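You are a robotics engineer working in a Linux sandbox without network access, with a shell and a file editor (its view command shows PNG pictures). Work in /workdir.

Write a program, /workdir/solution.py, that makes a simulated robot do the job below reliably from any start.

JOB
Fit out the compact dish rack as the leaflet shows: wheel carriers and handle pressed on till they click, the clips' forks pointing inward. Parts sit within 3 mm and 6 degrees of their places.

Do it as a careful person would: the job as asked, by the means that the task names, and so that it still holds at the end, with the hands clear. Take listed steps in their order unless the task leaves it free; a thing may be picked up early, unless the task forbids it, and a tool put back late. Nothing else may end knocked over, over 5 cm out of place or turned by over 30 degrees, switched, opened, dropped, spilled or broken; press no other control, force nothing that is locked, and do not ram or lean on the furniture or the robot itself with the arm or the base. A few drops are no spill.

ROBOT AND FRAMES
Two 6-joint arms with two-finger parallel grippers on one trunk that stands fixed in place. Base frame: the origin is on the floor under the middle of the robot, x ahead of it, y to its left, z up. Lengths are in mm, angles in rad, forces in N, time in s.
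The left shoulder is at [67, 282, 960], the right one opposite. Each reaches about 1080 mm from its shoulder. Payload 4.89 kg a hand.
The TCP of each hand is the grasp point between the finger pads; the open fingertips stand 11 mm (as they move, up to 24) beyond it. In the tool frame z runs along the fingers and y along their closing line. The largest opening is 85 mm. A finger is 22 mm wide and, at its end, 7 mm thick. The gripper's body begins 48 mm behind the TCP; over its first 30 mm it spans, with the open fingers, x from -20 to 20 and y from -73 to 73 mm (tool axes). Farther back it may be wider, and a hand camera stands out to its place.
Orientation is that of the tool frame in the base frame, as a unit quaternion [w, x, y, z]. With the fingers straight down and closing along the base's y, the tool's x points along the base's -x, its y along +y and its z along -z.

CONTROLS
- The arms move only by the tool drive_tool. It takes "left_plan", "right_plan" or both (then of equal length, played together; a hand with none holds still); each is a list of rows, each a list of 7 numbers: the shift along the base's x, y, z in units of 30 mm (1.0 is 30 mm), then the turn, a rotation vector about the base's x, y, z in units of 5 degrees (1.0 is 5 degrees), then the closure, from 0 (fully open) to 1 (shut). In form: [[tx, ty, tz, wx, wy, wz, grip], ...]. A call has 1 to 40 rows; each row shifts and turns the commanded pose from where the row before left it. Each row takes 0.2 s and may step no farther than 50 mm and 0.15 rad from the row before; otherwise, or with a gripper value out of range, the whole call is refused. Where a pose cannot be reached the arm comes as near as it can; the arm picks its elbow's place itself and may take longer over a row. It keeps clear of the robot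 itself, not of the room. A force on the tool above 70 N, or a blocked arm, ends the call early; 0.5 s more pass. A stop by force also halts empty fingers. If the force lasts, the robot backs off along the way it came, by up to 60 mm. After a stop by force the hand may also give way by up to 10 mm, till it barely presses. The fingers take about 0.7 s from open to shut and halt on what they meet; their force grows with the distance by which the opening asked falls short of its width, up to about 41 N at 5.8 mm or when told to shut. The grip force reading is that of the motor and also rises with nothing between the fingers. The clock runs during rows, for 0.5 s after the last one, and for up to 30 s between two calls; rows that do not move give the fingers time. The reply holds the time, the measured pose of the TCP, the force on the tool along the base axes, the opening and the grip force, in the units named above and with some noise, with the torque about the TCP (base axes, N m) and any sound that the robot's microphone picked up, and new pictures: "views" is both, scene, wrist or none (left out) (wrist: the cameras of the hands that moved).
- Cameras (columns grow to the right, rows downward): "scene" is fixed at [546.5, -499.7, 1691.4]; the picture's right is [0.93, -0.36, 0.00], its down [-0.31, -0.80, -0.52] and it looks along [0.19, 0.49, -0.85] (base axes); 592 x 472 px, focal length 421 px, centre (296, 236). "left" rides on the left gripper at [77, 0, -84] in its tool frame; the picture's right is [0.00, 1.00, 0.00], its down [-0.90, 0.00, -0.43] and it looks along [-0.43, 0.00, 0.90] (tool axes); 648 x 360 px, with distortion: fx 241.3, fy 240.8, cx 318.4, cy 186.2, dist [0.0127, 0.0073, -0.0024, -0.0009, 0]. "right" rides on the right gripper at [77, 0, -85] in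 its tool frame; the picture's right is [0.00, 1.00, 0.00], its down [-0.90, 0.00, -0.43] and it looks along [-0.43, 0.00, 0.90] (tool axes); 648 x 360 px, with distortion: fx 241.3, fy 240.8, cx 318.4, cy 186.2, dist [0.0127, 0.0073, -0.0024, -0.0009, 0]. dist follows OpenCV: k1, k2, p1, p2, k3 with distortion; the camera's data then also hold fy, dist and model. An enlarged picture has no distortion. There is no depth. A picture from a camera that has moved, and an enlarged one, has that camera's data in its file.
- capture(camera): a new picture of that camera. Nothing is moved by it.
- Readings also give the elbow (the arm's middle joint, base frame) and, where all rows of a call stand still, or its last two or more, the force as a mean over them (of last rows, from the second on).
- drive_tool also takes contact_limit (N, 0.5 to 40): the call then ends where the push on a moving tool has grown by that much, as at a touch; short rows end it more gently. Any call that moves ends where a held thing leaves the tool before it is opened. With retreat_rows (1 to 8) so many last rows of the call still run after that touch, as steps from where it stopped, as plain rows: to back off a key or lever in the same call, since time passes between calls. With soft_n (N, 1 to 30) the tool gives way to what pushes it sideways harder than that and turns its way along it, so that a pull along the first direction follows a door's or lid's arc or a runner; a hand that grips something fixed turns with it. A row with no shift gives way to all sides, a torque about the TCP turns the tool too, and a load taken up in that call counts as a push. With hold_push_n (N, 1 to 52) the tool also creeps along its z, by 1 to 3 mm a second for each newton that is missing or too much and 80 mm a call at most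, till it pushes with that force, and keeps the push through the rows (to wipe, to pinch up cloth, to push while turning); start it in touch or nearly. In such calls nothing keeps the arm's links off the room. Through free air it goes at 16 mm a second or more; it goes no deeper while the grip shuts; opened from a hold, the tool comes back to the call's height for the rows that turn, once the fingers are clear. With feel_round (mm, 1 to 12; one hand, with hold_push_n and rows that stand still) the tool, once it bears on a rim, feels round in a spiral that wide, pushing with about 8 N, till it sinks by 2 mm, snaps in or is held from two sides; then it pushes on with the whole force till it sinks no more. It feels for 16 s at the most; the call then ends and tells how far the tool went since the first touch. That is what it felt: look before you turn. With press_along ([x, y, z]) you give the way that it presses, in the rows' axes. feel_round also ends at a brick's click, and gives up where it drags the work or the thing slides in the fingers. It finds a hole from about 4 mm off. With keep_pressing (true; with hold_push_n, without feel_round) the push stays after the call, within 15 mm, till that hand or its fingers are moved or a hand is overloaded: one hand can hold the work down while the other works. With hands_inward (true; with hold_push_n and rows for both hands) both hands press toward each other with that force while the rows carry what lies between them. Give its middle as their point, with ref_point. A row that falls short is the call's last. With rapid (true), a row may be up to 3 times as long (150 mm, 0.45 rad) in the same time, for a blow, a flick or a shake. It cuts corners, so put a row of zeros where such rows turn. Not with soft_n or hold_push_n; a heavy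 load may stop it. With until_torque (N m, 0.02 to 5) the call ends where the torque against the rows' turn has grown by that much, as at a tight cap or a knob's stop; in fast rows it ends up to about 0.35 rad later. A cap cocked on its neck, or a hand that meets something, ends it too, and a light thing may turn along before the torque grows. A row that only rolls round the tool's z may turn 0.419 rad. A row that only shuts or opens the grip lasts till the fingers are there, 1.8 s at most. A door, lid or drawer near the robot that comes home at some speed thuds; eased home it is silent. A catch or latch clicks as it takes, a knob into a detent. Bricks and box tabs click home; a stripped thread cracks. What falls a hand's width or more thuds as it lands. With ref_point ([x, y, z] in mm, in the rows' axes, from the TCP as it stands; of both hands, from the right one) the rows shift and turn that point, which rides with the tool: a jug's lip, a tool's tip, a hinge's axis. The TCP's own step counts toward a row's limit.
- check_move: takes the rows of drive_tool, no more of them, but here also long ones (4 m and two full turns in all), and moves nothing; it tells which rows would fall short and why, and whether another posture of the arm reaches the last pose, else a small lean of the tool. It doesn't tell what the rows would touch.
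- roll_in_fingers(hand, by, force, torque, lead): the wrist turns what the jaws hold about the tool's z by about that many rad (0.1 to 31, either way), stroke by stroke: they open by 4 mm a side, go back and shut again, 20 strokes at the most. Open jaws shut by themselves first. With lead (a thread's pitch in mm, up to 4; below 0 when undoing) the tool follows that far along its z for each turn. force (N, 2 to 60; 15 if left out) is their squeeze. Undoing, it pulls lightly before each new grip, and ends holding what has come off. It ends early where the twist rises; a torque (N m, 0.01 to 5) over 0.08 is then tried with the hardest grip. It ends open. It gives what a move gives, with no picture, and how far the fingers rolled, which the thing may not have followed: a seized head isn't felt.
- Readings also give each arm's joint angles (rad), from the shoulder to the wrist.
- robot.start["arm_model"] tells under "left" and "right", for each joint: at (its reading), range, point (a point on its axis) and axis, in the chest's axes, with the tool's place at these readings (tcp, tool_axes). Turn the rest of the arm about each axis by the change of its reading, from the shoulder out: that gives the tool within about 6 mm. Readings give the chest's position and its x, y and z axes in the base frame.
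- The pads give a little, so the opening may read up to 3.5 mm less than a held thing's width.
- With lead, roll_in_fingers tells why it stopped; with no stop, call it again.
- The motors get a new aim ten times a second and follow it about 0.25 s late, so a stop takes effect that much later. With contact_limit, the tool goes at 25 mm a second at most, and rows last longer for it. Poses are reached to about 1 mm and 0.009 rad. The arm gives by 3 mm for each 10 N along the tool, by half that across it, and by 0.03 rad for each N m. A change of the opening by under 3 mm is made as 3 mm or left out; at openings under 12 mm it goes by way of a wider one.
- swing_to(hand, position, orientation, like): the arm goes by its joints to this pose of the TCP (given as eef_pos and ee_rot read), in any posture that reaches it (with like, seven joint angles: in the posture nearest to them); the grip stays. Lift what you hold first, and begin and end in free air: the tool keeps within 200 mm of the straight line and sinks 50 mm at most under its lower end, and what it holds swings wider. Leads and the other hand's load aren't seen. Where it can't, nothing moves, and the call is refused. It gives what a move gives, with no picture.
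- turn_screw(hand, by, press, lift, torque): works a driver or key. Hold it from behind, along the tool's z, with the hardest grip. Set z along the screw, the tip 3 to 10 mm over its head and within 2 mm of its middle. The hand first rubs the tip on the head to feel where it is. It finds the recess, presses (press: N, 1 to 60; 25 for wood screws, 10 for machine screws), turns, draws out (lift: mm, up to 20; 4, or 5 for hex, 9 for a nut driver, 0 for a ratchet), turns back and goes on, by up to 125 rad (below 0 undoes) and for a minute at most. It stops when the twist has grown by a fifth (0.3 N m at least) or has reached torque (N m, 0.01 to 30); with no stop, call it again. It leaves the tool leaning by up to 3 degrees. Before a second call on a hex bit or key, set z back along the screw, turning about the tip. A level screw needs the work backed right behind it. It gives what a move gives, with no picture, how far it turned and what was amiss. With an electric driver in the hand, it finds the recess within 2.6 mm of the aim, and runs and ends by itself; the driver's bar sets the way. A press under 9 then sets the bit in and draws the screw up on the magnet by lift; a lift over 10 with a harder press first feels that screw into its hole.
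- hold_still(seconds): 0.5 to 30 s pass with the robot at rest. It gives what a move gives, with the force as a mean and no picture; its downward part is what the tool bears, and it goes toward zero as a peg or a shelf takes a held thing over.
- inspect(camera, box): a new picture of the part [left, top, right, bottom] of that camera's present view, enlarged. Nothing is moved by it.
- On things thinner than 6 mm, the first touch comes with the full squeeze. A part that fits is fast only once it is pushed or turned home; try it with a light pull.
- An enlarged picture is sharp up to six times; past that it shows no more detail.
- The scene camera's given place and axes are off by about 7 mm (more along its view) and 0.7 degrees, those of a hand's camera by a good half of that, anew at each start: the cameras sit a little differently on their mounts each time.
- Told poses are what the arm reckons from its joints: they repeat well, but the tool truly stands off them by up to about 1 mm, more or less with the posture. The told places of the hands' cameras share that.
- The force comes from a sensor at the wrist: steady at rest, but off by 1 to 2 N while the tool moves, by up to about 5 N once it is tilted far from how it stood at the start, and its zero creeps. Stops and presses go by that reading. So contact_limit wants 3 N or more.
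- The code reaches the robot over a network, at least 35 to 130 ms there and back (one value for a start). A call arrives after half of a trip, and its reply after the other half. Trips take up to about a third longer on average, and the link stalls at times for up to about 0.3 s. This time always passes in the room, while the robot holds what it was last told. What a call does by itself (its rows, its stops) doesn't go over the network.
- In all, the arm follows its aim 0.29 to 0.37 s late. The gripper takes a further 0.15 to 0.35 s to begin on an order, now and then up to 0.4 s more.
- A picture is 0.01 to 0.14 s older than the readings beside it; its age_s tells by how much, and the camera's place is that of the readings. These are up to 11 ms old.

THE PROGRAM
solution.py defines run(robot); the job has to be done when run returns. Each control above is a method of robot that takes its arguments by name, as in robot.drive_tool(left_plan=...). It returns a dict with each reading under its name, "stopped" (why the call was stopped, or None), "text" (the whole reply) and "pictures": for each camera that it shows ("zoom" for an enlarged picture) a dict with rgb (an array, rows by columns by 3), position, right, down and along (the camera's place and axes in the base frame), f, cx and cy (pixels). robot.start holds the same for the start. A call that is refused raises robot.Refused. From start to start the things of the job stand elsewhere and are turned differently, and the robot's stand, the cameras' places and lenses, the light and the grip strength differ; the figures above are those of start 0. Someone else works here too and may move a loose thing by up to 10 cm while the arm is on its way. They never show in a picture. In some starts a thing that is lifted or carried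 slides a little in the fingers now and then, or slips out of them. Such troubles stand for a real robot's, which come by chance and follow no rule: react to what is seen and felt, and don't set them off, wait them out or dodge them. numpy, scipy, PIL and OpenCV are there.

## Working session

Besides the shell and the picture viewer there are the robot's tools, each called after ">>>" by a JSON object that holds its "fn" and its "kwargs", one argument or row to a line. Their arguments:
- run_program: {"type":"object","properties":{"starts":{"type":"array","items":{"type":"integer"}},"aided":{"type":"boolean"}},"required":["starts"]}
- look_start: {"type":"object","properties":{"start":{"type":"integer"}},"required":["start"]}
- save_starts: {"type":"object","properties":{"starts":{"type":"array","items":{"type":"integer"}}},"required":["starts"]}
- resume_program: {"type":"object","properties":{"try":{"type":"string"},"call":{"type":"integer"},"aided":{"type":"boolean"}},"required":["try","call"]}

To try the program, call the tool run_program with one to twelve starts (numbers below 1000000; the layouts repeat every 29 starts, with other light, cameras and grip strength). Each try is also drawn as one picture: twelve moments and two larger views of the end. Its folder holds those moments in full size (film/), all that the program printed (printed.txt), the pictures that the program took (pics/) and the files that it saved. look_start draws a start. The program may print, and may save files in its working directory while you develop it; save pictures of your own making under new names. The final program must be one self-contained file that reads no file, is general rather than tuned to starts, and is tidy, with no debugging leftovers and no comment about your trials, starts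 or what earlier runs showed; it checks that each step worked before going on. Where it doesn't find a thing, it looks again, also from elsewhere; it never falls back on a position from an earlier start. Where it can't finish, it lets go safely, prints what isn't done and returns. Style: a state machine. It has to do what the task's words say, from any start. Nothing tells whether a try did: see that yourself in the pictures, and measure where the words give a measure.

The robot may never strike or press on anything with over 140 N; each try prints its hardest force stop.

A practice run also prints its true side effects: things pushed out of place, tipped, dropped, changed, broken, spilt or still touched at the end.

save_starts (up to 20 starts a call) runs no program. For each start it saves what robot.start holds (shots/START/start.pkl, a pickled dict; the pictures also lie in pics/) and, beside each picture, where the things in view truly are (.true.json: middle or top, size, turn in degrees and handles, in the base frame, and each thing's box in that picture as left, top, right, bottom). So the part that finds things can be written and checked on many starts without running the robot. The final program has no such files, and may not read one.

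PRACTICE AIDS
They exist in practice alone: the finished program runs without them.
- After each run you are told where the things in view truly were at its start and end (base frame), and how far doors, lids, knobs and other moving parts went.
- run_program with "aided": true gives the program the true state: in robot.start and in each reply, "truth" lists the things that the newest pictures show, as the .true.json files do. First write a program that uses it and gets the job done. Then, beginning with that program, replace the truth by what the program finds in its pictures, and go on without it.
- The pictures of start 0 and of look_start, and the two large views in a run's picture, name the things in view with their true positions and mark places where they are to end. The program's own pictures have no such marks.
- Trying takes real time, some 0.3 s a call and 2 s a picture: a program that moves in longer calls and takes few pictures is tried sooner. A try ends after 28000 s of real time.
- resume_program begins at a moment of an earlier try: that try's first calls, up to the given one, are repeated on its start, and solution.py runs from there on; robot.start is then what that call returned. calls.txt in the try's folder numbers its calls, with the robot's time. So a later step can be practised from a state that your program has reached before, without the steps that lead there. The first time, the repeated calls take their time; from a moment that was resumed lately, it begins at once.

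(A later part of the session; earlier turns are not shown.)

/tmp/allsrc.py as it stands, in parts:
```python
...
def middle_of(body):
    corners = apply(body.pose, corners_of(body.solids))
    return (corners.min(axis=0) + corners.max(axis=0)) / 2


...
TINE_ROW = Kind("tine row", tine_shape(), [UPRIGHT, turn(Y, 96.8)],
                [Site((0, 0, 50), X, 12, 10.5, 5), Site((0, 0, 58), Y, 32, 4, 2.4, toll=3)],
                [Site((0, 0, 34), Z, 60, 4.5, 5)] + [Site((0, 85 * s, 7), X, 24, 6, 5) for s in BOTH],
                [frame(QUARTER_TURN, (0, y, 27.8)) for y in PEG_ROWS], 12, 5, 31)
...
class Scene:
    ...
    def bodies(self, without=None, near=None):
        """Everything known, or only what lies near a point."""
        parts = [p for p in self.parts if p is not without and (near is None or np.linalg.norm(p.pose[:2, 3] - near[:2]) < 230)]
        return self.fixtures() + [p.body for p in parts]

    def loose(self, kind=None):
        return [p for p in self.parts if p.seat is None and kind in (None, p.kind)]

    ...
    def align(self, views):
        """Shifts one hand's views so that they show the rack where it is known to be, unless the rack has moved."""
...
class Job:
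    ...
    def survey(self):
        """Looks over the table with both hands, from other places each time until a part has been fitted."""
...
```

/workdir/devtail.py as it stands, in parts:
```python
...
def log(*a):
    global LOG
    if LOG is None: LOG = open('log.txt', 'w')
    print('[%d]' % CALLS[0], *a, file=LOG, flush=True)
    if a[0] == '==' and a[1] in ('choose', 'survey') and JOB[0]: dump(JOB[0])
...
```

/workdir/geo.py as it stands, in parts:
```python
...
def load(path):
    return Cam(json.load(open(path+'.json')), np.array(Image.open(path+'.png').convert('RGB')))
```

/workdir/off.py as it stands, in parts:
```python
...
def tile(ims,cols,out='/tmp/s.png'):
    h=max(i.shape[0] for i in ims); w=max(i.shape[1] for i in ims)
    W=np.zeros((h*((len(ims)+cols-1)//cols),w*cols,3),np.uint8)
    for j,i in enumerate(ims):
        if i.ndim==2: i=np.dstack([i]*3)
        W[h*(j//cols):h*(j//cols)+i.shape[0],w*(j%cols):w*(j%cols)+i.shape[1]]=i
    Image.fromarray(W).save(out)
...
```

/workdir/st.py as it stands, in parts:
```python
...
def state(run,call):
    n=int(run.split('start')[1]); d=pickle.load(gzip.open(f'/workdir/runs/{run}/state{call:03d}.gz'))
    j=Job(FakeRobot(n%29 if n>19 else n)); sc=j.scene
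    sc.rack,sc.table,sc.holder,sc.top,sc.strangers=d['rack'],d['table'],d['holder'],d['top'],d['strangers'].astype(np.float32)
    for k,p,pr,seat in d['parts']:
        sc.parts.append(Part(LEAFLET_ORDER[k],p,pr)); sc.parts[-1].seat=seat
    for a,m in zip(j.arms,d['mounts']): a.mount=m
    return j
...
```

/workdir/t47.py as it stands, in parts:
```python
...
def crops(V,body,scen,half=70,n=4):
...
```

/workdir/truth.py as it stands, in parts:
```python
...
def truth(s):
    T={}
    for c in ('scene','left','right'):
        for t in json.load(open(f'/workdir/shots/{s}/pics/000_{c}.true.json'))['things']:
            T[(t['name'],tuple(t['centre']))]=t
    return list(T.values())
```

>>> {"fn": "run_program", "kwargs": {
  "starts": [4,14,8,3,13,16],
  "aided": true
}}

```text
start 4: the program ran to its end; ended at 1490 s after 625 calls; force stops 1, the hardest at 70 N; side effects: none; picture: runs/022_start4/film.png
truly, at the start (base frame, mm): tine row middle [687.0, 392.0, 772.0], turned -16.0 degrees; tine row middle [767.0, 356.0, 772.0], turned 1.0 degrees; tine row middle [818.0, 366.0, 772.0], turned 2.0 degrees; tine row middle [865.0, 353.0, 772.0], turned 2.0 degrees; tine row middle [947.0, 286.0, 772.0], turned -177.0 degrees; narrow cutlery basket middle [871.0, -379.0, 777.0], turned -88.0 degrees; basket divider middle [883.0, -205.0, 791.0], turned -3.0 degrees; basket divider middle [881.0, -245.0, 791.0], turned -3.0 degrees; basket divider middle [880.0, -281.0, 791.0], turned -3.0 degrees; stem glass clip middle [635.0, -322.0, 749.0], turned -75.0 degrees; stem glass clip middle [715.0, -329.0, 749.0], turned -105.0 degrees; wheel carrier middle [670.0, -218.0, 763.0], turned -6.0 degrees; wheel carrier middle [680.0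, -425.0, 750.0], turned -90.0 degrees; wheel carrier middle [771.0, -252.0, 750.0], turned -64.0 degrees; wheel carrier middle [601.0, -219.0, 750.0], turned 171.0 degrees; rack handle middle [604.0, 392.0, 749.0], turned -84.0 degrees
truly, at the end (base frame, mm): tine row middle [775.0, 126.0, 800.0], turned -90.0 degrees; tine row middle [776.0, 6.0, 800.0], turned 90.0 degrees; tine row middle [776.0, 86.0, 800.0], turned 90.0 degrees; tine row middle [776.0, 46.0, 800.0], turned 90.0 degrees; tine row middle [776.0, 166.0, 800.0], turned -90.0 degrees; narrow cutlery basket middle [775.0, -67.0, 805.0], turned -90.0 degrees; basket divider middle [822.0, -67.0, 818.0], turned -90.0 degrees; basket divider middle [775.0, -67.0, 818.0], turned -89.0 degrees; basket divider middle [728.0, -67.0, 818.0], turned -89.0 degrees; stem glass clip middle [873.0, 146.0, 853.0], turned -90.0 degrees; stem glass clip middle [874.0, 66.0, 853.0], turned -90.0 degrees; wheel carrier middle [711.0, 225.0, 779.0], turned -90.0 degrees; wheel carrier middle [839.0, 225.0, 779.0], turned -90.0 degrees; wheel carrier middle [712.0, -137.0, 780.0], turned -90.0 degrees; wheel carrier middle [840.0, -137.0, 779.0], turned -90.0 degrees; rack handle middle [658.0, 44.0, 856.0], turned -89.0 degrees
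Trouble: the clip slipped out
The rack is fitted out.

start 14: the program ran to its end; ended at 1135 s after 456 calls; force stops 0; side effects: none; picture: runs/022_start14/film.png
truly, at the start (base frame, mm): tine row middle [698.0, 382.0, 772.0], turned -1.0 degrees; tine row middle [763.0, 355.0, 772.0], turned 3.0 degrees; tine row middle [809.0, 357.0, 772.0], turned 0.0 degrees; tine row middle [855.0, 368.0, 772.0], turned -4.0 degrees; tine row middle [915.0, 355.0, 772.0], turned 0.0 degrees; narrow cutlery basket middle [904.0, -357.0, 777.0], turned -83.0 degrees; basket divider middle [886.0, -198.0, 791.0], turned -12.0 degrees; basket divider middle [878.0, -237.0, 791.0], turned -12.0 degrees; basket divider middle [870.0, -273.0, 791.0], turned -12.0 degrees; stem glass clip middle [948.0, -113.0, 749.0], turned -2.0 degrees; stem glass clip middle [771.0, -360.0, 749.0], turned 157.0 degrees; wheel carrier middle [624.0, -230.0, 763.0], turned -2.0 degrees; wheel carrier middle [700.0, -261.0, 750.0], turned 177.0 degrees; wheel carrier middle [763.0, -212.0, 763.0], turned 4.0 degrees; wheel carrier middle [803.0, -233.0, 763.0], turned -1.0 degrees; rack handle middle [637.0, 334.0, 749.0], turned -93.0 degrees
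truly, at the end (base frame, mm): tine row middle [776.0, 7.0, 800.0], turned 90.0 degrees; tine row middle [776.0, 47.0, 800.0], turned 90.0 degrees; tine row middle [776.0, 167.0, 800.0], turned 90.0 degrees; tine row middle [775.0, 127.0, 800.0], turned -90.0 degrees; tine row middle [776.0, 87.0, 800.0], turned 90.0 degrees; narrow cutlery basket middle [776.0, -65.0, 805.0], turned -90.0 degrees; basket divider middle [702.0, -65.0, 814.0], turned 90.0 degrees; basket divider middle [776.0, -65.0, 818.0], turned -90.0 degrees; basket divider middle [824.0, -65.0, 818.0], turned -90.0 degrees; stem glass clip middle [948.0, -113.0, 749.0], turned -2.0 degrees; stem glass clip middle [771.0, -360.0, 749.0], turned 157.0 degrees; wheel carrier middle [712.0, 226.0, 779.0], turned 90.0 degrees; wheel carrier middle [840.0, 226.0, 779.0], turned -90.0 degrees; wheel carrier middle [711.0, -136.0, 779.0], turned 90.0 degrees; wheel carrier middle [839.0, -136.0, 780.0], turned 93.0 degrees; rack handle middle [637.0, 334.0, 749.0], turned -93.0 degrees
Trouble: the divider slipped out
Trouble: the divider doesn't seem to sit right
Not done: 1 x divider, 2 x clip, 1 x handle

start 8: the program ran to its end; ended at 1435 s after 573 calls; force stops 0; side effects: none; picture: runs/022_start8/film.png
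truly, at the start (base frame, mm): tine row middle [691.0, 291.0, 772.0], turned 3.0 degrees; tine row middle [740.0, 271.0, 772.0], turned -1.0 degrees; tine row middle [840.0, 275.0, 772.0], turned 3.0 degrees; tine row middle [964.0, 52.0, 772.0], turned 168.0 degrees; tine row middle [1029.0, 274.0, 772.0], turned 121.0 degrees; narrow cutlery basket middle [937.0, -471.0, 777.0], turned -95.0 degrees; basket divider middle [930.0, -293.0, 791.0], turned -8.0 degrees; basket divider middle [925.0, -333.0, 791.0], turned -8.0 degrees; basket divider middle [919.0, -369.0, 791.0], turned -8.0 degrees; stem glass clip middle [784.0, -328.0, 749.0], turned -168.0 degrees; stem glass clip middle [749.0, -428.0, 749.0], turned 30.0 degrees; wheel carrier middle [640.0, -352.0, 763.0], turned 4.0 degrees; wheel carrier middle [708.0, -329.0, 763.0], turned -12.0 degrees; wheel carrier middle [655.0, -477.0, 750.0], turned -93.0 degrees; wheel carrier middle [845.0, -340.0, 763.0], turned 6.0 degrees; rack handle middle [631.0, 221.0, 749.0], turned 101.0 degrees
truly, at the end (base frame, mm): tine row middle [774.0, -94.0, 800.0], turned 90.0 degrees; tine row middle [775.0, -53.0, 800.0], turned -90.0 degrees; tine row middle [774.0, -13.0, 800.0], turned 90.0 degrees; tine row middle [775.0, 67.0, 800.0], turned 90.0 degrees; tine row middle [775.0, 26.0, 800.0], turned 90.0 degrees; narrow cutlery basket middle [774.0, -164.0, 805.0], turned -90.0 degrees; basket divider middle [821.0, -163.0, 818.0], turned -90.0 degrees; basket divider middle [774.0, -163.0, 818.0], turned -90.0 degrees; basket divider middle [727.0, -165.0, 818.0], turned 89.0 degrees; stem glass clip middle [872.0, 47.0, 853.0], turned -90.0 degrees; stem glass clip middle [873.0, -33.0, 853.0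], turned -90.0 degrees; wheel carrier middle [711.0, 126.0, 779.0], turned 90.0 degrees; wheel carrier middle [711.0, -236.0, 779.0], turned -90.0 degrees; wheel carrier middle [839.0, 126.0, 779.0], turned -90.0 degrees; wheel carrier middle [839.0, -236.0, 779.0], turned 90.0 degrees; rack handle middle [657.0, -55.0, 856.0], turned 90.0 degrees
Trouble: the tine row slipped out
Trouble: the basket slipped out
The rack is fitted out.

start 3: the program ran to its end; ended at 1816 s after 713 calls; force stops 0; side effects: none; picture: runs/022_start3/film.png
truly, at the start (base frame, mm): tine row middle [697.0, 457.0, 772.0], turned 1.0 degrees; tine row middle [759.0, 460.0, 772.0], turned -2.0 degrees; tine row middle [812.0, 470.0, 772.0], turned -6.0 degrees; tine row middle [865.0, 453.0, 772.0], turned 2.0 degrees; tine row middle [993.0, 405.0, 772.0], turned -88.0 degrees; narrow cutlery basket middle [842.0, -268.0, 777.0], turned -93.0 degrees; basket divider middle [885.0, -92.0, 791.0], turned 0.0 degrees; basket divider middle [885.0, -132.0, 791.0], turned 0.0 degrees; basket divider middle [885.0, -169.0, 791.0], turned 0.0 degrees; stem glass clip middle [649.0, -206.0, 749.0], turned -90.0 degrees; stem glass clip middle [689.0, -278.0, 749.0], turned 178.0 degrees; wheel carrier middle [632.0, -123.0, 750.0], turned 135.0 degrees; wheel carrier middle [975.0, -134.0, 750.0], turned 13.0 degrees; wheel carrier middle [737.0, -146.0, 763.0], turned 13.0 degrees; wheel carrier middle [802.0, -126.0, 763.0], turned -5.0 degrees; rack handle middle [627.0, 484.0, 749.0], turned -68.0 degrees
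truly, at the end (base frame, mm): tine row middle [774.0, 273.0, 807.0], turned 90.0 degrees; tine row middle [774.0, 153.0, 805.0], turned 90.0 degrees; tine row middle [774.0, 193.0, 806.0], turned -90.0 degrees; tine row middle [775.0, 112.0, 805.0], turned 90.0 degrees; tine row middle [774.0, 233.0, 806.0], turned -90.0 degrees; narrow cutlery basket middle [775.0, 41.0, 809.0], turned -90.0 degrees; basket divider middle [776.0, 41.0, 822.0], turned 90.0 degrees; basket divider middle [823.0, 41.0, 821.0], turned 90.0 degrees; basket divider middle [729.0, 41.0, 823.0], turned 90.0 degrees; stem glass clip middle [873.0, 252.0, 857.0], turned -90.0 degrees; stem glass clip middle [874.0, 172.0, 856.0], turned -89.0 degrees; wheel carrier middle [837.0, 333.0, 785.0], turned -91.0 degrees; wheel carrier middle [709.0, 332.0, 789.0], turned -90.0 degrees; wheel carrier middle [839.0, -29.0, 781.0], turned 90.0 degrees; wheel carrier middle [711.0, -30.0, 784.0], turned -90.0 degrees; rack handle middle [658.0, 150.0, 865.0], turned -90.0 degrees
Trouble: the wheel carrier slipped out
Trouble: the tine row slipped out
Trouble: something is in the way of setting down the tine row
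Trouble: the divider slipped out
Trouble: the clip isn't where it was seen
The rack is fitted out.

start 13: the program ran to its end; ended at 1592 s after 673 calls; force stops 0; side effects: none; picture: runs/022_start13/film.png
truly, at the start (base frame, mm): tine row middle [678.0, 381.0, 772.0], turned 3.0 degrees; tine row middle [757.0, 394.0, 772.0], turned 1.0 degrees; tine row middle [882.0, 384.0, 772.0], turned -3.0 degrees; tine row middle [973.0, 171.0, 772.0], turned 1.0 degrees; tine row middle [1011.0, 425.0, 772.0], turned 164.0 degrees; narrow cutlery basket middle [865.0, -358.0, 777.0], turned -80.0 degrees; basket divider middle [874.0, -189.0, 791.0], turned -1.0 degrees; basket divider middle [873.0, -229.0, 791.0], turned -1.0 degrees; basket divider middle [873.0, -266.0, 791.0], turned -1.0 degrees; stem glass clip middle [604.0, -375.0, 749.0], turned -165.0 degrees; stem glass clip middle [717.0, -378.0, 749.0], turned -104.0 degrees; wheel carrier middle [636.0, -215.0, 750.0], turned 133.0 degrees; wheel carrier middle [712.0, -237.0, 763.0], turned 8.0 degrees; wheel carrier middle [1032.0, -252.0, 750.0], turned 24.0 degrees; wheel carrier middle [787.0, -228.0, 763.0], turned -3.0 degrees; rack handle middle [604.0, 120.0, 749.0], turned 97.0 degrees
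truly, at the end (base frame, mm): tine row middle [775.0, 6.0, 800.0], turned 90.0 degrees; tine row middle [775.0, 86.0, 800.0], turned 89.0 degrees; tine row middle [775.0, 46.0, 800.0], turned 90.0 degrees; tine row middle [776.0, 166.0, 800.0], turned 90.0 degrees; tine row middle [776.0, 126.0, 800.0], turned 90.0 degrees; narrow cutlery basket middle [775.0, -67.0, 805.0], turned -90.0 degrees; basket divider middle [822.0, -68.0, 818.0], turned -90.0 degrees; basket divider middle [728.0, -66.0, 818.0], turned -90.0 degrees; basket divider middle [775.0, -67.0, 818.0], turned -90.0 degrees; stem glass clip middle [874.0, 145.0, 853.0], turned -90.0 degrees; stem glass clip middle [873.0, 65.0, 853.0], turned -90.0 degrees; wheel carrier middle [712.0, 226.0, 779.0], turned -90.0 degrees; wheel carrier middle [710.0, -136.0, 779.0], turned 90.0 degrees; wheel carrier middle [840.0, 225.0, 779.0], turned -90.0 degrees; wheel carrier middle [838.0, -137.0, 779.0], turned 90.0 degrees; rack handle middle [657.0, 45.0, 856.0], turned -90.0 degrees
Trouble: the wheel carrier isn't where it was seen
Trouble: the tine row slipped out
Trouble: the handle slipped out
The rack is fitted out.

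start 16: the program ran to its end; ended at 1845 s after 718 calls; force stops 0; side effects: none; picture: runs/022_start16/film.png
truly, at the start (base frame, mm): tine row middle [697.0, 357.0, 772.0], turned 1.0 degrees; tine row middle [757.0, 362.0, 772.0], turned 0.0 degrees; tine row middle [810.0, 379.0, 772.0], turned -6.0 degrees; tine row middle [876.0, 380.0, 772.0], turned 9.0 degrees; tine row middle [1027.0, 403.0, 772.0], turned -132.0 degrees; narrow cutlery basket middle [871.0, -379.0, 777.0], turned -91.0 degrees; basket divider middle [888.0, -184.0, 791.0], turned 5.0 degrees; basket divider middle [891.0, -224.0, 791.0], turned 5.0 degrees; basket divider middle [894.0, -261.0, 791.0], turned 5.0 degrees; stem glass clip middle [750.0, -217.0, 749.0], turned -26.0 degrees; stem glass clip middle [724.0, -391.0, 749.0], turned 117.0 degrees; wheel carrier middle [592.0, -107.0, 750.0], turned 41.0 degrees; wheel carrier middle [982.0, -254.0, 750.0], turned -170.0 degrees; wheel carrier middle [645.0, -239.0, 750.0], turned -57.0 degrees; wheel carrier middle [988.0, -69.0, 750.0], turned 180.0 degrees; rack handle middle [634.0, 437.0, 749.0], turned -111.0 degrees
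truly, at the end (base frame, mm): tine row middle [774.0, 87.0, 800.0], turned 90.0 degrees; tine row middle [774.0, 47.0, 800.0], turned 90.0 degrees; tine row middle [774.0, 7.0, 800.0], turned -90.0 degrees; tine row middle [774.0, 127.0, 800.0], turned 90.0 degrees; tine row middle [775.0, 167.0, 800.0], turned -90.0 degrees; narrow cutlery basket middle [774.0, -65.0, 805.0], turned -90.0 degrees; basket divider middle [821.0, -65.0, 818.0], turned -90.0 degrees; basket divider middle [728.0, -65.0, 818.0], turned -90.0 degrees; basket divider middle [774.0, -66.0, 818.0], turned -90.0 degrees; stem glass clip middle [873.0, 146.0, 853.0], turned -90.0 degrees; stem glass clip middle [873.0, 67.0, 853.0], turned -90.0 degrees; wheel carrier middle [711.0, 226.0, 779.0], turned -90.0 degrees; wheel carrier middle [711.0, -136.0, 779.0], turned -90.0 degrees; wheel carrier middle [839.0, 226.0, 779.0], turned -90.0 degrees; wheel carrier middle [839.0, -136.0, 779.0], turned -90.0 degrees; rack handle middle [657.0, 45.0, 856.0], turned 90.0 degrees
Trouble: the wheel carrier slipped out
Trouble: the tine row slipped out
Trouble: the basket doesn't seem to sit right
Trouble: the divider slipped out
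The rack is fitted out.
```

```bash
cd /workdir; grep -nE "MOVE|TROUBLE|INJECTED|HEARD|aligned|stock" runs/022_start3/log.txt | cut -c1-210 | sed -n 1,75p
```

```text
4:[24]   aligned [-0.29 -0.59  0.71] 0.78
5:[24]   aligned [ 0.05  0.31 -0.19] 0.86
6:[24] stock {} divi.r0^(885,-130)0.88 hand.r4(640,489)0.87 divi.r0^(885,-90)0.78 whee.r0(737,-145)0.77 tine.r0(864,452)0.76 divi.r0^(884,-169)0.75 tine.r0(811,469)0.73 tine.r0(992,405)0.70 tine.r0(696,456)0.70
8:[24] MOVE wheel carrier right r0(802,-125) > S0 w36 tilt 0/0 cost 0.7
23:[42]     HEARD snap None
30:[47] MOVE wheel carrier right r0(737,-145) > S1 w36 tilt 0/0 cost 0.7
47:[68]     HEARD snap None
54:[73] MOVE wheel carrier right r1(615,-105) > r0(738,-152) w36 tilt 30/60 cost 8.9
67:[87] MOVE wheel carrier left r0(738,-152) > S3 w36 tilt 0/0 cost 1.9
74:[98] INJECTED DROP wheel carrier [837.01  66.86 890.15]
75:[98] TROUBLE the wheel carrier slipped out
78:[124]   aligned [ 0.16 -0.15 -0.04] 0.75
79:[124]   aligned [ 0.19  0.33 -0.2 ] 0.8
115:[124] stock {} hand.r4(641,489)0.85 divi.r0^(884,-130)0.84 divi.r0^(884,-90)0.78 divi.r0^(883,-170)0.77 tine.r0(811,469)0.73 tine.r0(864,452)0.72 tine.r0(993,404)0.72 tine.r0(759,459)0.68 tine.r0(697,456)0.
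117:[124] MOVE wheel carrier left r3(808,64) > r3(679,604) w30 tilt 0/0 cost 13.2
129:[140] MOVE wheel carrier left r3(679,604) > r0(688,-122) w36 tilt 45/45 cost 8.3
141:[157] MOVE wheel carrier left r0(687,-122) > S3 w36 tilt 0/0 cost 1.7
152:[176]     HEARD snap None
159:[181] MOVE wheel carrier right r1(997,-129) > r1(693,-99) w36 tilt 5/5 cost 14.4
172:[199] MOVE wheel carrier right r1(694,-98) > r0(688,-122) w36 tilt 45/45 cost 8.3
184:[212] MOVE wheel carrier left r0(687,-121) > S2 w36 tilt 0/0 cost 1.7
198:[229]     HEARD snap None
205:[234] MOVE tine row left r0(864,452) > S0 w12 tilt 0/0 cost 0.3
220:[250] MOVE tine row left r0(759,459) > S1 w12 tilt 0/0 cost 0.3
235:[265] MOVE tine row left r0(697,456) > S2 w12 tilt 0/0 cost 0.3
242:[273]     HEARD thud None
243:[275] INJECTED DROP tine row [773.06 221.93 886.62]
244:[275] TROUBLE the tine row slipped out
247:[301]   aligned [ 0.35 -0.65 -0.1 ] 0.75
248:[301]   aligned [ 0.32  0.16 -0.33] 0.84
289:[301] stock {} divi.r0^(884,-130)0.84 hand.r4(641,490)0.84 divi.r0^(884,-90)0.79 divi.r0^(883,-170)0.74 tine.r0(993,404)0.74 tine.r0(811,470)0.73 clip.r0(686,-297)0.66 bask.r0(840,-268)0.65 clip.r0(668,-205
291:[301] MOVE tine row left r2(772,229) > r2(698,492) w32 tilt 0/0 cost 1.4
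298:[311]     HEARD thud None
304:[317] TROUBLE something is in the way of setting down the tine row
307:[343]   aligned [-1.54  7.62  5.53] 0.82
308:[343]   aligned [-0.53  0.34  2.03] 0.4
415:[343] stock {'handle': 1} divi.r0^(884,-169)0.71 clip.r0(689,-297)0.66 bask.r0(842,-268)0.62 divi.r0^(885,-130)0.61 clip.r0(669,-205)0.58 tine.r0(993,397)0.49 tine.r0^(775,146)0.45 tine.r0(810,461)0.42 divi
418:[365]   aligned [ 0.23 -0.85  0.68] 0.82
419:[365]   aligned [ 0.23 -0.22  0.31] 0.84
425:[365] stock {} divi.r0^(885,-129)0.81 divi.r0^(885,-169)0.80 divi.r0^(884,-89)0.80 hand.r4(640,490)0.79 tine.r1(691,494)0.76 clip.r0(688,-297)0.76 tine.r0(992,405)0.72 tine.r0^(774,154)0.71 tine.r0(810,470)
427:[365] MOVE tine row left r0(774,154) > S1 w12 tilt 2/2 cost 0.3
442:[385] MOVE tine row left r0(810,470) > S2 w12 tilt 0/2 cost 0.3
458:[406] MOVE tine row left r0(992,405) > S3 w12 tilt 15/14 cost 0.9
473:[424] MOVE tine row left r1(691,494) > r0(688,498) w32 tilt 37/60 cost 11.8
486:[444] MOVE tine row left r0(688,497) > S4 w12 tilt 0/2 cost 1.5
501:[461] MOVE basket right r0(842,-267) > S0 w3 tilt 0/2 cost 0.3
516:[482] MOVE divider right r0(884,-89) > S1 w6 tilt 2/2 cost 0.9
531:[502] MOVE divider right r0(885,-169) > S2 w6 tilt 2/2 cost 1.0
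538:[513] INJECTED DROP divider [728.11  43.25 908.11]
539:[513] TROUBLE the divider slipped out
542:[539]   aligned [ 0.15 -0.66  0.39] 0.79
543:[539]   aligned [ 0.36 -0.31  0.23] 0.78
588:[539] stock {} hand.r4(640,490)0.85 divi.r0^(884,-129)0.78 clip.r0(688,-297)0.60 clip.r0(669,-205)0.60 divi.r0^(727,41)0.72
590:[539] MOVE divider left r0(727,41) > S2 w6 tilt 2/2 cost 0.4
605:[558] MOVE divider right r0(884,-129) > S0 w6 tilt 15/16 cost 1.0
622:[577] MOVE clip left r0(669,-205) > S1 w20 tilt 0/2 cost 2.0
625:[580] TROUBLE the clip isn't where it was seen
628:[603]   aligned [ 0.18 -0.56  0.38] 0.79
629:[603]   aligned [ 0.38 -0.1   0.3 ] 0.78
643:[603] stock {} hand.r4(640,489)0.85 clip.r0(688,-297)0.56 clip.r0(653,-271)0.47
645:[603] MOVE clip left r0(653,-271) > S1 w20 tilt 0/2 cost 3.4
661:[623] MOVE clip left r0(688,-297) > S0 w20 tilt 30/29 cost 4.9
677:[643] MOVE handle left r4(640,489) > r3(644,-286) w28 tilt 45/45 cost 12.3
690:[659] MOVE handle left r3(645,-285) > S0 w18 tilt 60/29 cost 6.3
706:[685]     HEARD snap None
714:[711]   aligned [-0.28 -1.87  0.27] 0.77
715:[711]   aligned [ 0.   -1.51  0.28] 0.76
732:[711] stock {} 
```

```bash
cd /workdir && awk '/INJECTED/{f=1} f' runs/022_start14/log.txt | grep -v "  odd\|  fitted" | cut -c1-190 | head -90
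```

```text
[259] INJECTED DROP divider [ 883.2  -186.48  885.82]
[259] TROUBLE the divider slipped out
[260] == recover
[262] == survey
[285]   aligned [ 1.27  1.98 -0.29] 0.81
[285]   aligned [ 0.69 -1.22 -0.61] 0.81
[285] stock {} divi.r0^(869,-274)0.76 divi.r0^(878,-235)0.72 hand.r1(650,333)0.66 clip.r0(763,-378)0.65 clip.r0(948,-93)0.62 divi.r2^(885,-142)0.76
[285] == choose
[285] MOVE divider right r0(869,-274) > S0 w6 tilt 2/0 cost 1.0
[285] == approach
[287]     look#43 divider shift [-0.68 -0.44 -0.1 ] rot [ 0.11 -0.23 -0.33] support 0.97 n 60
[287] == grasp
[292]     down off [-0.19 -0.34 -0.21] 0.3deg F [0.7 1.1 0.5] M [-0.15  0.1   0.01] w 18.9  
[293]     shut off [-0.19 -0.34 -0.21] 0.3deg F [0.8 1.2 0.6] M [-0.16  0.1   0.01] w 6.0  
[294] == carry
[296]     look#44 divider shift [ 0.55 -0.69 -0.62] rot [-1.04  0.16 -0.55] support 0.98 n 44
[296] == insert
[297]     look#45 basket shift [ 1.06 -1.06 -0.9 ] rot [-0.02 -0.03 -0.17] support 0.70 n 595
[301]     in off [-0.14 -0.06  0.68] 0.3deg F [0.4 0.4 0.5] M [-0.1   0.04  0.02] w 6.0 contact 
[302]     pressed off [-0.14  0.04  0.58] 0.3deg F [-0.1  0.6  5. ] M [-0.18  0.12  0.  ] w 6.0  
[303]     pressed off [-0.04  0.24  0.58] 0.2deg F [-0.6  0.7  9. ] M [-0.28  0.13  0.01] w 6.0  
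[304]     eased off [0.06 0.24 0.58] 0.2deg F [0.3 0.7 0.3] M [-0.1   0.05  0.02] w 6.0  
[304] == release
[306] == verify
[308]     look#46 divider shift [ 0.16 -0.04  0.39] rot [0.02 0.21 0.34] support 1.00 n 50
[308] == choose
[308] MOVE divider right r0(878,-235) > S1 w6 tilt 3/0 cost 0.4
[308] == approach
[310]     look#47 divider shift [-0.14 -0.4  -0.06] rot [ 0.71 -0.22 -0.5 ] support 0.98 n 47
[310] == grasp
[314]     down off [ 0.66 -0.86  0.8 ] 0.2deg F [0.7 0.7 0.3] M [-0.11  0.09  0.01] w 17.6  
[315]     shut off [ 0.66 -0.76  0.8 ] 0.2deg F [0.9 0.8 0.4] M [-0.09  0.09  0.04] w 6.0  
[316] == carry
[318]     look#48 divider shift [ 0.35  0.22 -0.51] rot [-0.26  0.   -0.34] support 1.00 n 46
[318] == insert
[319]     look#49 basket shift [ 0.55 -0.93 -0.92] rot [-0.03  0.   -0.  ] support 0.74 n 602
[321]     in off [ 0.25 -0.2   0.43] 0.5deg F [0.2 0.7 4.2] M [-0.15  0.15  0.01] w 6.0  
[322]     eased off [ 0.25 -0.2   0.53] 0.3deg F [0.7 0.4 0.8] M [-0.1   0.1   0.02] w 6.0  
[322] == release
[324] == verify
[326]     look#50 divider shift [0.41 0.15 0.2 ] rot [-0.03  0.09  0.1 ] support 0.98 n 50
[326] == choose
[326] MOVE divider right r2(885,-142) > S2 w32 tilt 38/45 cost 10.5
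[326] == approach
[328]     look#51 divider shift [ 2.32  0.63 -0.25] rot [-0.82 -0.1  -0.02] support 0.85 n 99
[328] == grasp
[331]     down off [-0.1  -0.34 -0.76] 0.1deg F [-0.2  0.3 -0.2] M [-0.01 -0.11  0.02] w 42.0  
[332]     shut off [-0.1  -0.34 -0.56] 0.1deg F [0.1 0.  0.1] M [-0.01 -0.09  0.05] w 32.0  
[333] == carry
[335]     look#52 divider shift [ 2.25 -0.81 -0.94] rot [-0.7  -2.51  0.13] support 0.74 n 59
[335] == insert
[336]     look#53 basket shift [-0.12 -1.23 -1.01] rot [ 0.01 -0.05 -0.08] support 0.79 n 192
[340]     in off [ 0.38  1.33 68.87] 0.4deg F [2.2 0.7 0.6] M [-0.12  0.23 -0.01] w 32.0 contact 
[344]     probe off [-1.52  0.33 55.17] 0.5deg F [2.7 0.4 0.6] M [-0.09  0.26  0.04] w 32.0 contact 
[348]     probe off [ 1.98  0.43 69.37] 0.2deg F [2.7 0.5 0.9] M [-0.1   0.16  0.02] w 32.0 contact 
[351]     probe off [-0.02  0.73 52.87] 0.2deg F [2.4 0.9 0.3] M [-0.14  0.22 -0.02] w 32.0 contact 
[356]     probe off [ 0.48 -0.57 51.27] 0.4deg F [ 2.3 -0.1  0. ] M [-0.04  0.18  0.08] w 32.0 contact 
[361]     probe off [-4.02 -0.77 -1.43] 0.3deg F [2.3 0.4 0.6] M [-0.1   0.23  0.03] w 32.0  
[361] == release
[363] == verify
[365]     look#54 divider shift [ 0.11 -0.44  0.27] rot [ 0.14  0.02 -0.01] support 0.50 n 20
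[365] TROUBLE the divider doesn't seem to sit right
[366] == recover
[366] == survey
[388]   aligned [ 1.04  2.15 -0.08] 0.8
[388]   aligned [ 0.53 -1.18 -0.55] 0.8
[388] stock {} clip.r0(763,-378)0.71 hand.r1(650,333)0.65 clip.r0(948,-93)0.64 divi.r2^(658,55)0.55
[388] == choose
[388] == survey
[410]   aligned [1.01 1.9  0.24] 0.81
[410]   aligned [-0.05 -1.75 -0.08] 0.79
[410] stock {} hand.r4(651,333)0.68 clip.r0(763,-377)0.66 divi.r2^(658,53)0.49 clip.r0(948,-92)0.59
[410] == choose
[410] == survey
[432]   aligned [1.09 2.03 0.05] 0.81
[432]   aligned [ 0.48 -1.19 -0.92] 0.84
[432] stock {} hand.r1(650,333)0.78 clip.r0(763,-378)0.72 divi.r2^(657,53)0.52 clip.r0(948,-93)0.60
[432] == choose
[432] == survey
[454]   aligned [0.97 2.   0.08] 0.8
[454]   aligned [ 0.57 -1.27 -0.71] 0.81
[454] stock {} clip.r0(763,-378)0.71 hand.r1(650,333)0.64 clip.r0(948,-93)0.63 divi.r2^(658,55)0.58
[454] == choose
[454] == finish
[456] real time 3151 cpu 509 robot time 1127.9 1134.5
```

```bash
cd /workdir && sed -n 289,306p runs/022_start3/log.txt | cut -c1-250; sed -n 415p runs/022_start3/log.txt; ls runs/022_start3 | grep -E "trouble|survey"; cat > t52.py <<'EOF'
from t47 import *
run='022_start3'
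j=state(run,301); sc=j.scene; V=survey(run,301)
for views in (V[:5],V[5:]): sc.align(views)
p=[p for p in sc.loose(TINE_ROW) if p.propped][0]; print(p.pose, middle_of(p.body))
ims=crops(V,p.body,sc.bodies(p),130)
T=pickle.load(open(f'runs/{run}/truth.pkl','rb'))
for k in sorted(T):
    if 275<=k<=345: print(k,[(t['name'][:6],t.get('middle'),t.get('turn'),t.get('tilt')) for t in T[k] if 'tine' in t['name'] and t['middle'][1]<330] if k in (276,290,303,308,318) else '',end='')
import re
L=open(f'runs/{run}/log.txt').read()
for n in re.findall(r'\[(?:30[2-9]|31\d)\]     look#(\d+)',L): ims.append(cv2.resize(np.array(Image.open(f'runs/{run}/look{int(n):03d}.jpg')),(600,333)))
ims.append(np.array(Image.open(f'runs/{run}/trouble317.jpg'))[60:393])
tile([np.hstack(ims[:2]),np.hstack(ims[2:4])]+ims[4:],2)
EOF
OMP_NUM_THREADS=1 python3 t52.py
```

```text
[301] stock {} divi.r0^(884,-130)0.84 hand.r4(641,490)0.84 divi.r0^(884,-90)0.79 divi.r0^(883,-170)0.74 tine.r0(993,404)0.74 tine.r0(811,470)0.73 clip.r0(686,-297)0.66 bask.r0(840,-268)0.65 clip.r0(668,-205)0.56 tine.r2^(772,229)0.69
[301] == choose
[301] MOVE tine row left r2(772,229) > r2(698,492) w32 tilt 0/0 cost 1.4
[301] == approach
[304]     look#36 tine row shift [0.39 1.13 0.22] rot [ 0.27 -0.48 -0.03] support 0.84 n 363
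[304] == grasp
[308]     down off [0.14 0.73 0.4 ] 0.2deg F [-0.4  1.   0.7] M [-0.14 -0.06  0.  ] w 40.2  
[309]     shut off [0.24 0.73 0.5 ] 0.2deg F [0.  0.9 3.1] M [-0.06  0.26 -0.01] w 32.0  
[310] == carry
[311]     HEARD thud None
[312]     look#37 tine row shift [ 4.2  -1.18  5.04] rot [-0.65 -0.31  3.31] support 0.47 n 284
[312] == carry
[314]     look#38 tine row shift [-1.35  0.25  0.52] rot [0.19 1.23 0.12] support 0.44 n 287
[314] == set_down
[317]     set off [-0.07 -0.01 33.11] 0.2deg F [0.1 0.3 1.8] M [-0.02 -0.02 -0.01] w 32.4 contact 
[317] TROUBLE something is in the way of setting down the tine row
[318] == recover
[321] == survey
[343] stock {'handle': 1} divi.r0^(884,-169)0.71 clip.r0(689,-297)0.66 bask.r0(842,-268)0.62 divi.r0^(885,-130)0.61 clip.r0(669,-205)0.58 tine.r0(993,397)0.49 tine.r0^(775,146)0.45 tine.r0(810,461)0.42 divi.r0^(885,-89)0.40 tine.r1^(692,485)0.30
survey024.pkl
survey124.pkl
survey301.pkl
survey343.pkl
survey365.pkl
survey539.pkl
survey603.pkl
survey711.pkl
trouble099.jpg
trouble276.jpg
trouble318.jpg
trouble514.jpg
trouble581.jpg
[[  0.04   0.97   0.23 772.47]
 [  0.14  -0.23   0.96 229.46]
 [  0.99  -0.    -0.14 782.  ]
 [  0.     0.     0.     1.  ]] [774.07 255.91 780.61]
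275 Traceback (most recent call last):
  File "/workdir/t52.py", line 9, in <module>
    if 275<=k<=345: print(k,[(t['name'][:6],t.get('middle'),t.get('turn'),t.get('tilt')) for t in T[k] if 'tine' in t['name'] and t['middle'][1]<330] if k in (276,290,303,308,318) else '',end='')
                                                                                                                                  ~^^^^^^^^^^
KeyError: 'middle'
```

```bash
cd /workdir && python3 - <<'EOF'
import pickle
T=pickle.load(open('runs/022_start3/truth.pkl','rb'))
print([t for t in T[290] if 'tine' in t['name']][:1]); print([t for t in T[290] if 'rack' in t['name']][:2])
EOF
sed -i '/if 275<=k/d;/^for k in sorted(T)/d' t52.py; OMP_NUM_THREADS=1 python3 t52.py
```

```text
[{'name': 'tine row', 'centre': [780.0, 261.0, 778.0], 'size': [24.0, 186.0, 64.0], 'yaw': -103.0, 'tilt': 97, 'foot_top_z': [762.0, 794.0]}]
[{'name': 'rack handle', 'centre': [627.0, 484.0, 749.0], 'size': [110.0, 18.0, 28.0], 'yaw': -68.0, 'tilt': 90, 'foot_top_z': [740.0, 758.0]}]
[[  0.04   0.97   0.23 772.47]
 [  0.14  -0.23   0.96 229.46]
 [  0.99  -0.    -0.14 782.  ]
 [  0.     0.     0.     1.  ]] [774.07 255.91 780.61]Traceback (most recent call last):
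  File "/workdir/t52.py", line 11, in <module>
    ims.append(np.array(Image.open(f'runs/{run}/trouble317.jpg'))[60:393])
                        ~~~~~~~~~~^^^^^^^^^^^^^^^^^^^^^^^^^^^^^^
    fp = builtins.open(filename, "rb")
FileNotFoundError: [Errno 2] No such file or directory: 'runs/022_start3/trouble317.jpg'
```

View /tmp/s.png

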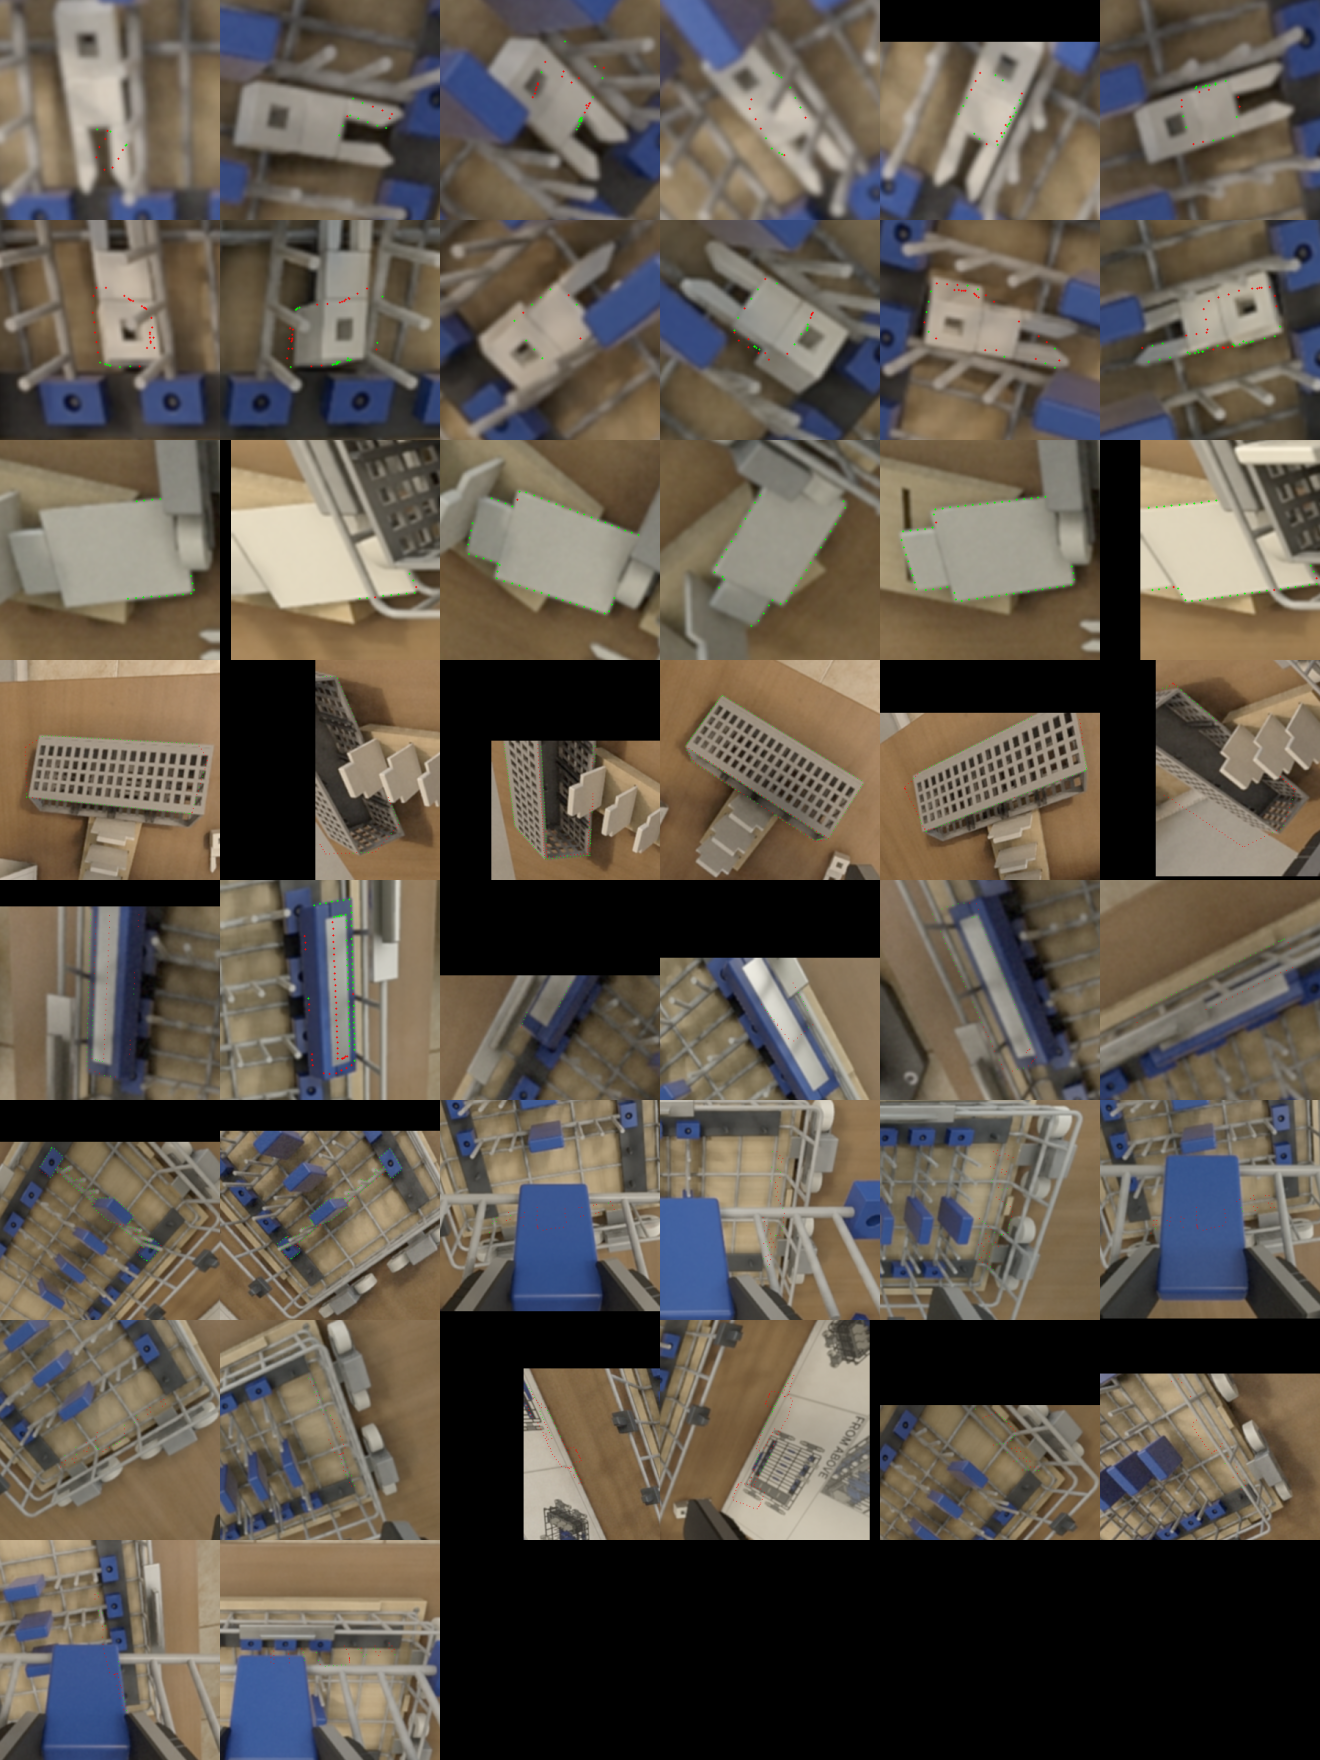

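```bash
cd /workdir && sed -i 's/trouble317/trouble318/' t52.py; OMP_NUM_THREADS=1 python3 t52.py
```

```text
[[  0.04   0.97   0.23 772.47]
 [  0.14  -0.23   0.96 229.46]
 [  0.99  -0.    -0.14 782.  ]
 [  0.     0.     0.     1.  ]] [774.07 255.91 780.61]
```

View /tmp/s.png

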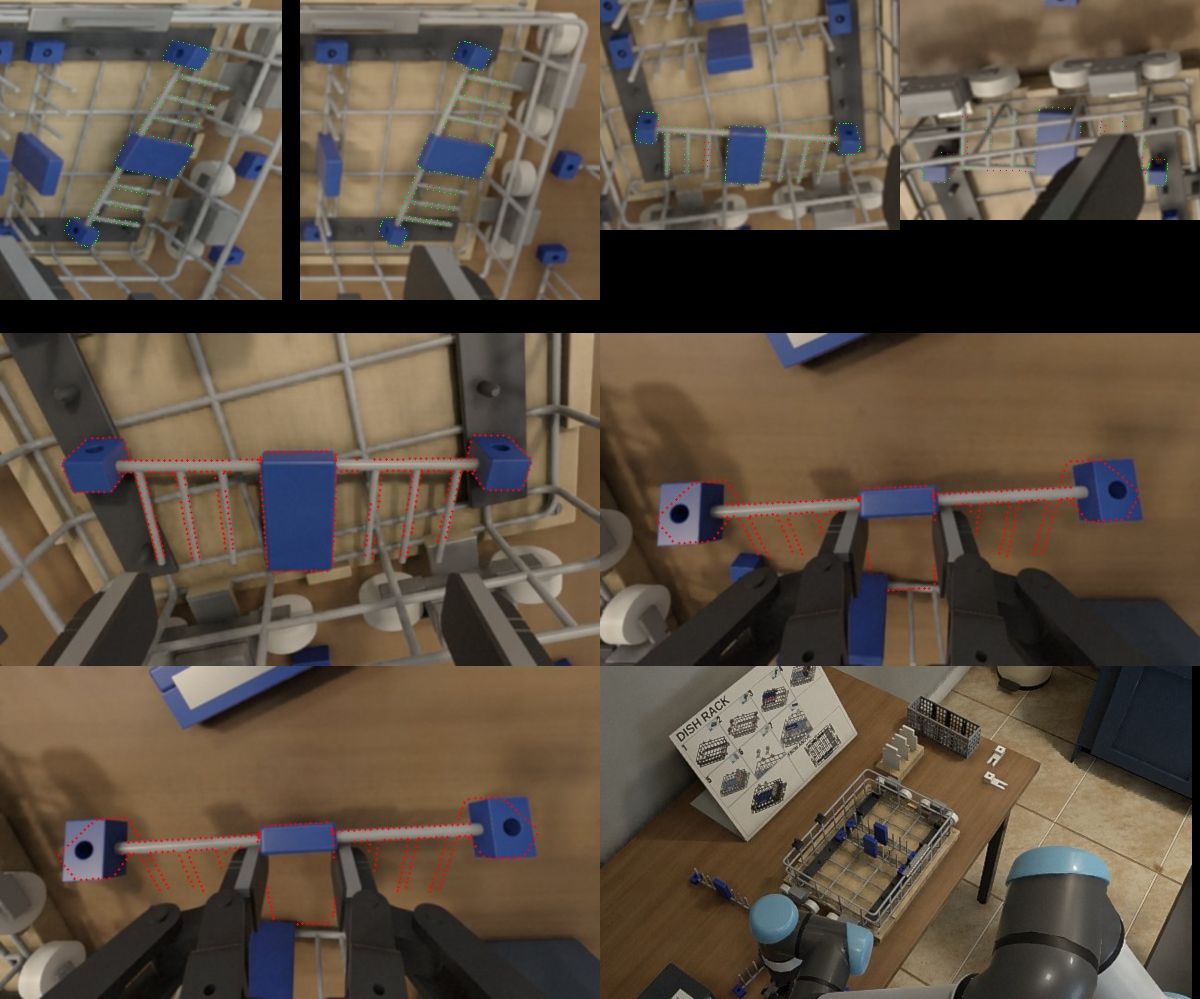

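```bash
cd /workdir && python3 - <<'EOF'
import pickle
T=pickle.load(open('runs/022_start14/truth.pkl','rb'))
for k in sorted(T):
    if k in (328,335,336,365,380,388): print(k,[(t['centre'],t['yaw'],t.get('tilt')) for t in T[k] if 'divider' in t['name']])
EOF
grep -E "^\[388\]" runs/022_start14/log.txt | grep -E "odd|fitted divi" | cut -c1-100 | head -40
cat > t17b.py <<'EOF'
from st import *
run=sys.argv[1]; ims=[np.array(Image.open(f'runs/{run}/look{int(n):03d}.jpg')) for n in sys.argv[2:]]
tile(ims,2)
EOF
python3 t17b.py 022_start14 51 52 53 54
```

```text
328 [([891.0, -187.0, 771.0], 4.0, 77), ([775.0, -65.0, 818.0], -90.0, 0), ([823.0, -64.0, 818.0], -90.0, 0)]
335 [([729.0, -64.0, 905.0], 88.0, 8), ([776.0, -65.0, 818.0], -90.0, 0), ([823.0, -64.0, 818.0], -90.0, 0)]
336 [([729.0, -64.0, 905.0], 88.0, 8), ([776.0, -65.0, 818.0], -90.0, 0), ([823.0, -64.0, 818.0], -90.0, 0)]
365 [([702.0, -65.0, 814.0], 90.0, 26), ([776.0, -65.0, 818.0], -90.0, 0), ([824.0, -65.0, 818.0], -90.0, 0)]
380 [([702.0, -65.0, 814.0], 90.0, 26), ([776.0, -65.0, 818.0], -90.0, 0), ([824.0, -65.0, 818.0], -90.0, 0)]
388 [([702.0, -65.0, 814.0], 90.0, 26), ([776.0, -65.0, 818.0], -90.0, 0), ([824.0, -65.0, 818.0], -90.0, 0)]
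[388]   fitted divider 0 1.9 0.94 179
[388]   fitted divider 1 1.6 0.99 104
[388]   fitted divider 2 3.6 0.15 135
[388]   odd divider [723. -61. 786.] 0.23 100 0.05 19.7
[388]   odd divider [ 877. -199.  786.] 0.15 198 0.38 26.2
[388]   odd divider [725. -64. 786.] 0.22 87 0.02 19.8
[388]   odd divider [ 880. -250.  743.] 0.97 29 0.0 26.1
[388]   odd divider [ 887. -230.  765.] 0.54 206 0.41 5.1
[388]   odd divider [ 874. -207.  767.] 0.41 282 0.4 3.6
[388]   odd divider [646. -68. 786.] 0.32 145 0.31 0.1
[388]   odd divider [673. -62. 859.] 0.53 181 0.48 -58.2
[388]   odd divider [683. -60. 743.] 0.0 43 0.07 19.7
[388]   odd divider [656. -37. 786.] 0.71 56 0.52 19.7
[388]   odd divider [697. -62. 827.] 0.68 138 0.81 -23.7
[388]   odd divider [655. -84. 786.] 0.49 61 0.57 19.7
[388]   odd divider [698. -82. 835.] 0.51 208 0.55 -65.2
[388]   odd divider [700. -62. 819.] 0.67 173 0.76 -17.0
[388]   odd divider [696. -62. 743.] 0.0 0 0.0 19.7
[388]   odd divider [643.  27. 784.] 0.74 153 0.52 -15.8
[388]   odd divider [880. -72. 872.] 0.52 226 0.6 -65.4
[388]   odd divider [652.   2. 788.] 0.79 202 0.58 -12.4
[388]   odd divider [651.  15. 789.] 0.76 203 0.67 -10.7
[388]   odd divider [649. -58. 815.] 0.74 231 0.69 -45.1
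[388]   odd divider [654.  47. 832.] 0.82 125 0.64 -43.6
[388]   odd divider [652. -14. 789.] 0.77 204 0.68 -13.7
[388]   odd divider [652. -23. 789.] 0.83 201 0.6 -15.2
[388]   odd divider [649. -55. 815.] 0.75 228 0.69 -46.0
[388]   odd divider [655.  28. 804.] 0.63 141 0.52 -5.4
[388]   odd divider [984.  34. 770.] 0.64 298 0.88 4.1
[388]   odd divider [657. 101. 792.] 0.86 141 0.63 -6.5
[388]   odd divider [986.  33. 766.] 0.59 307 0.89 -0.2
[388]   odd divider [977.  33. 779.] 0.51 274 0.86 7.0
[388]   odd divider [979.  29. 776.] 0.52 281 0.86 4.2
[388]   odd divider [985.  30. 767.] 0.63 304 0.89 0.7
[388]   odd divider [975.  23. 781.] 0.57 240 0.81 3.6
[388]   odd divider [658.  97. 798.] 0.8 112 0.63 2.2
```

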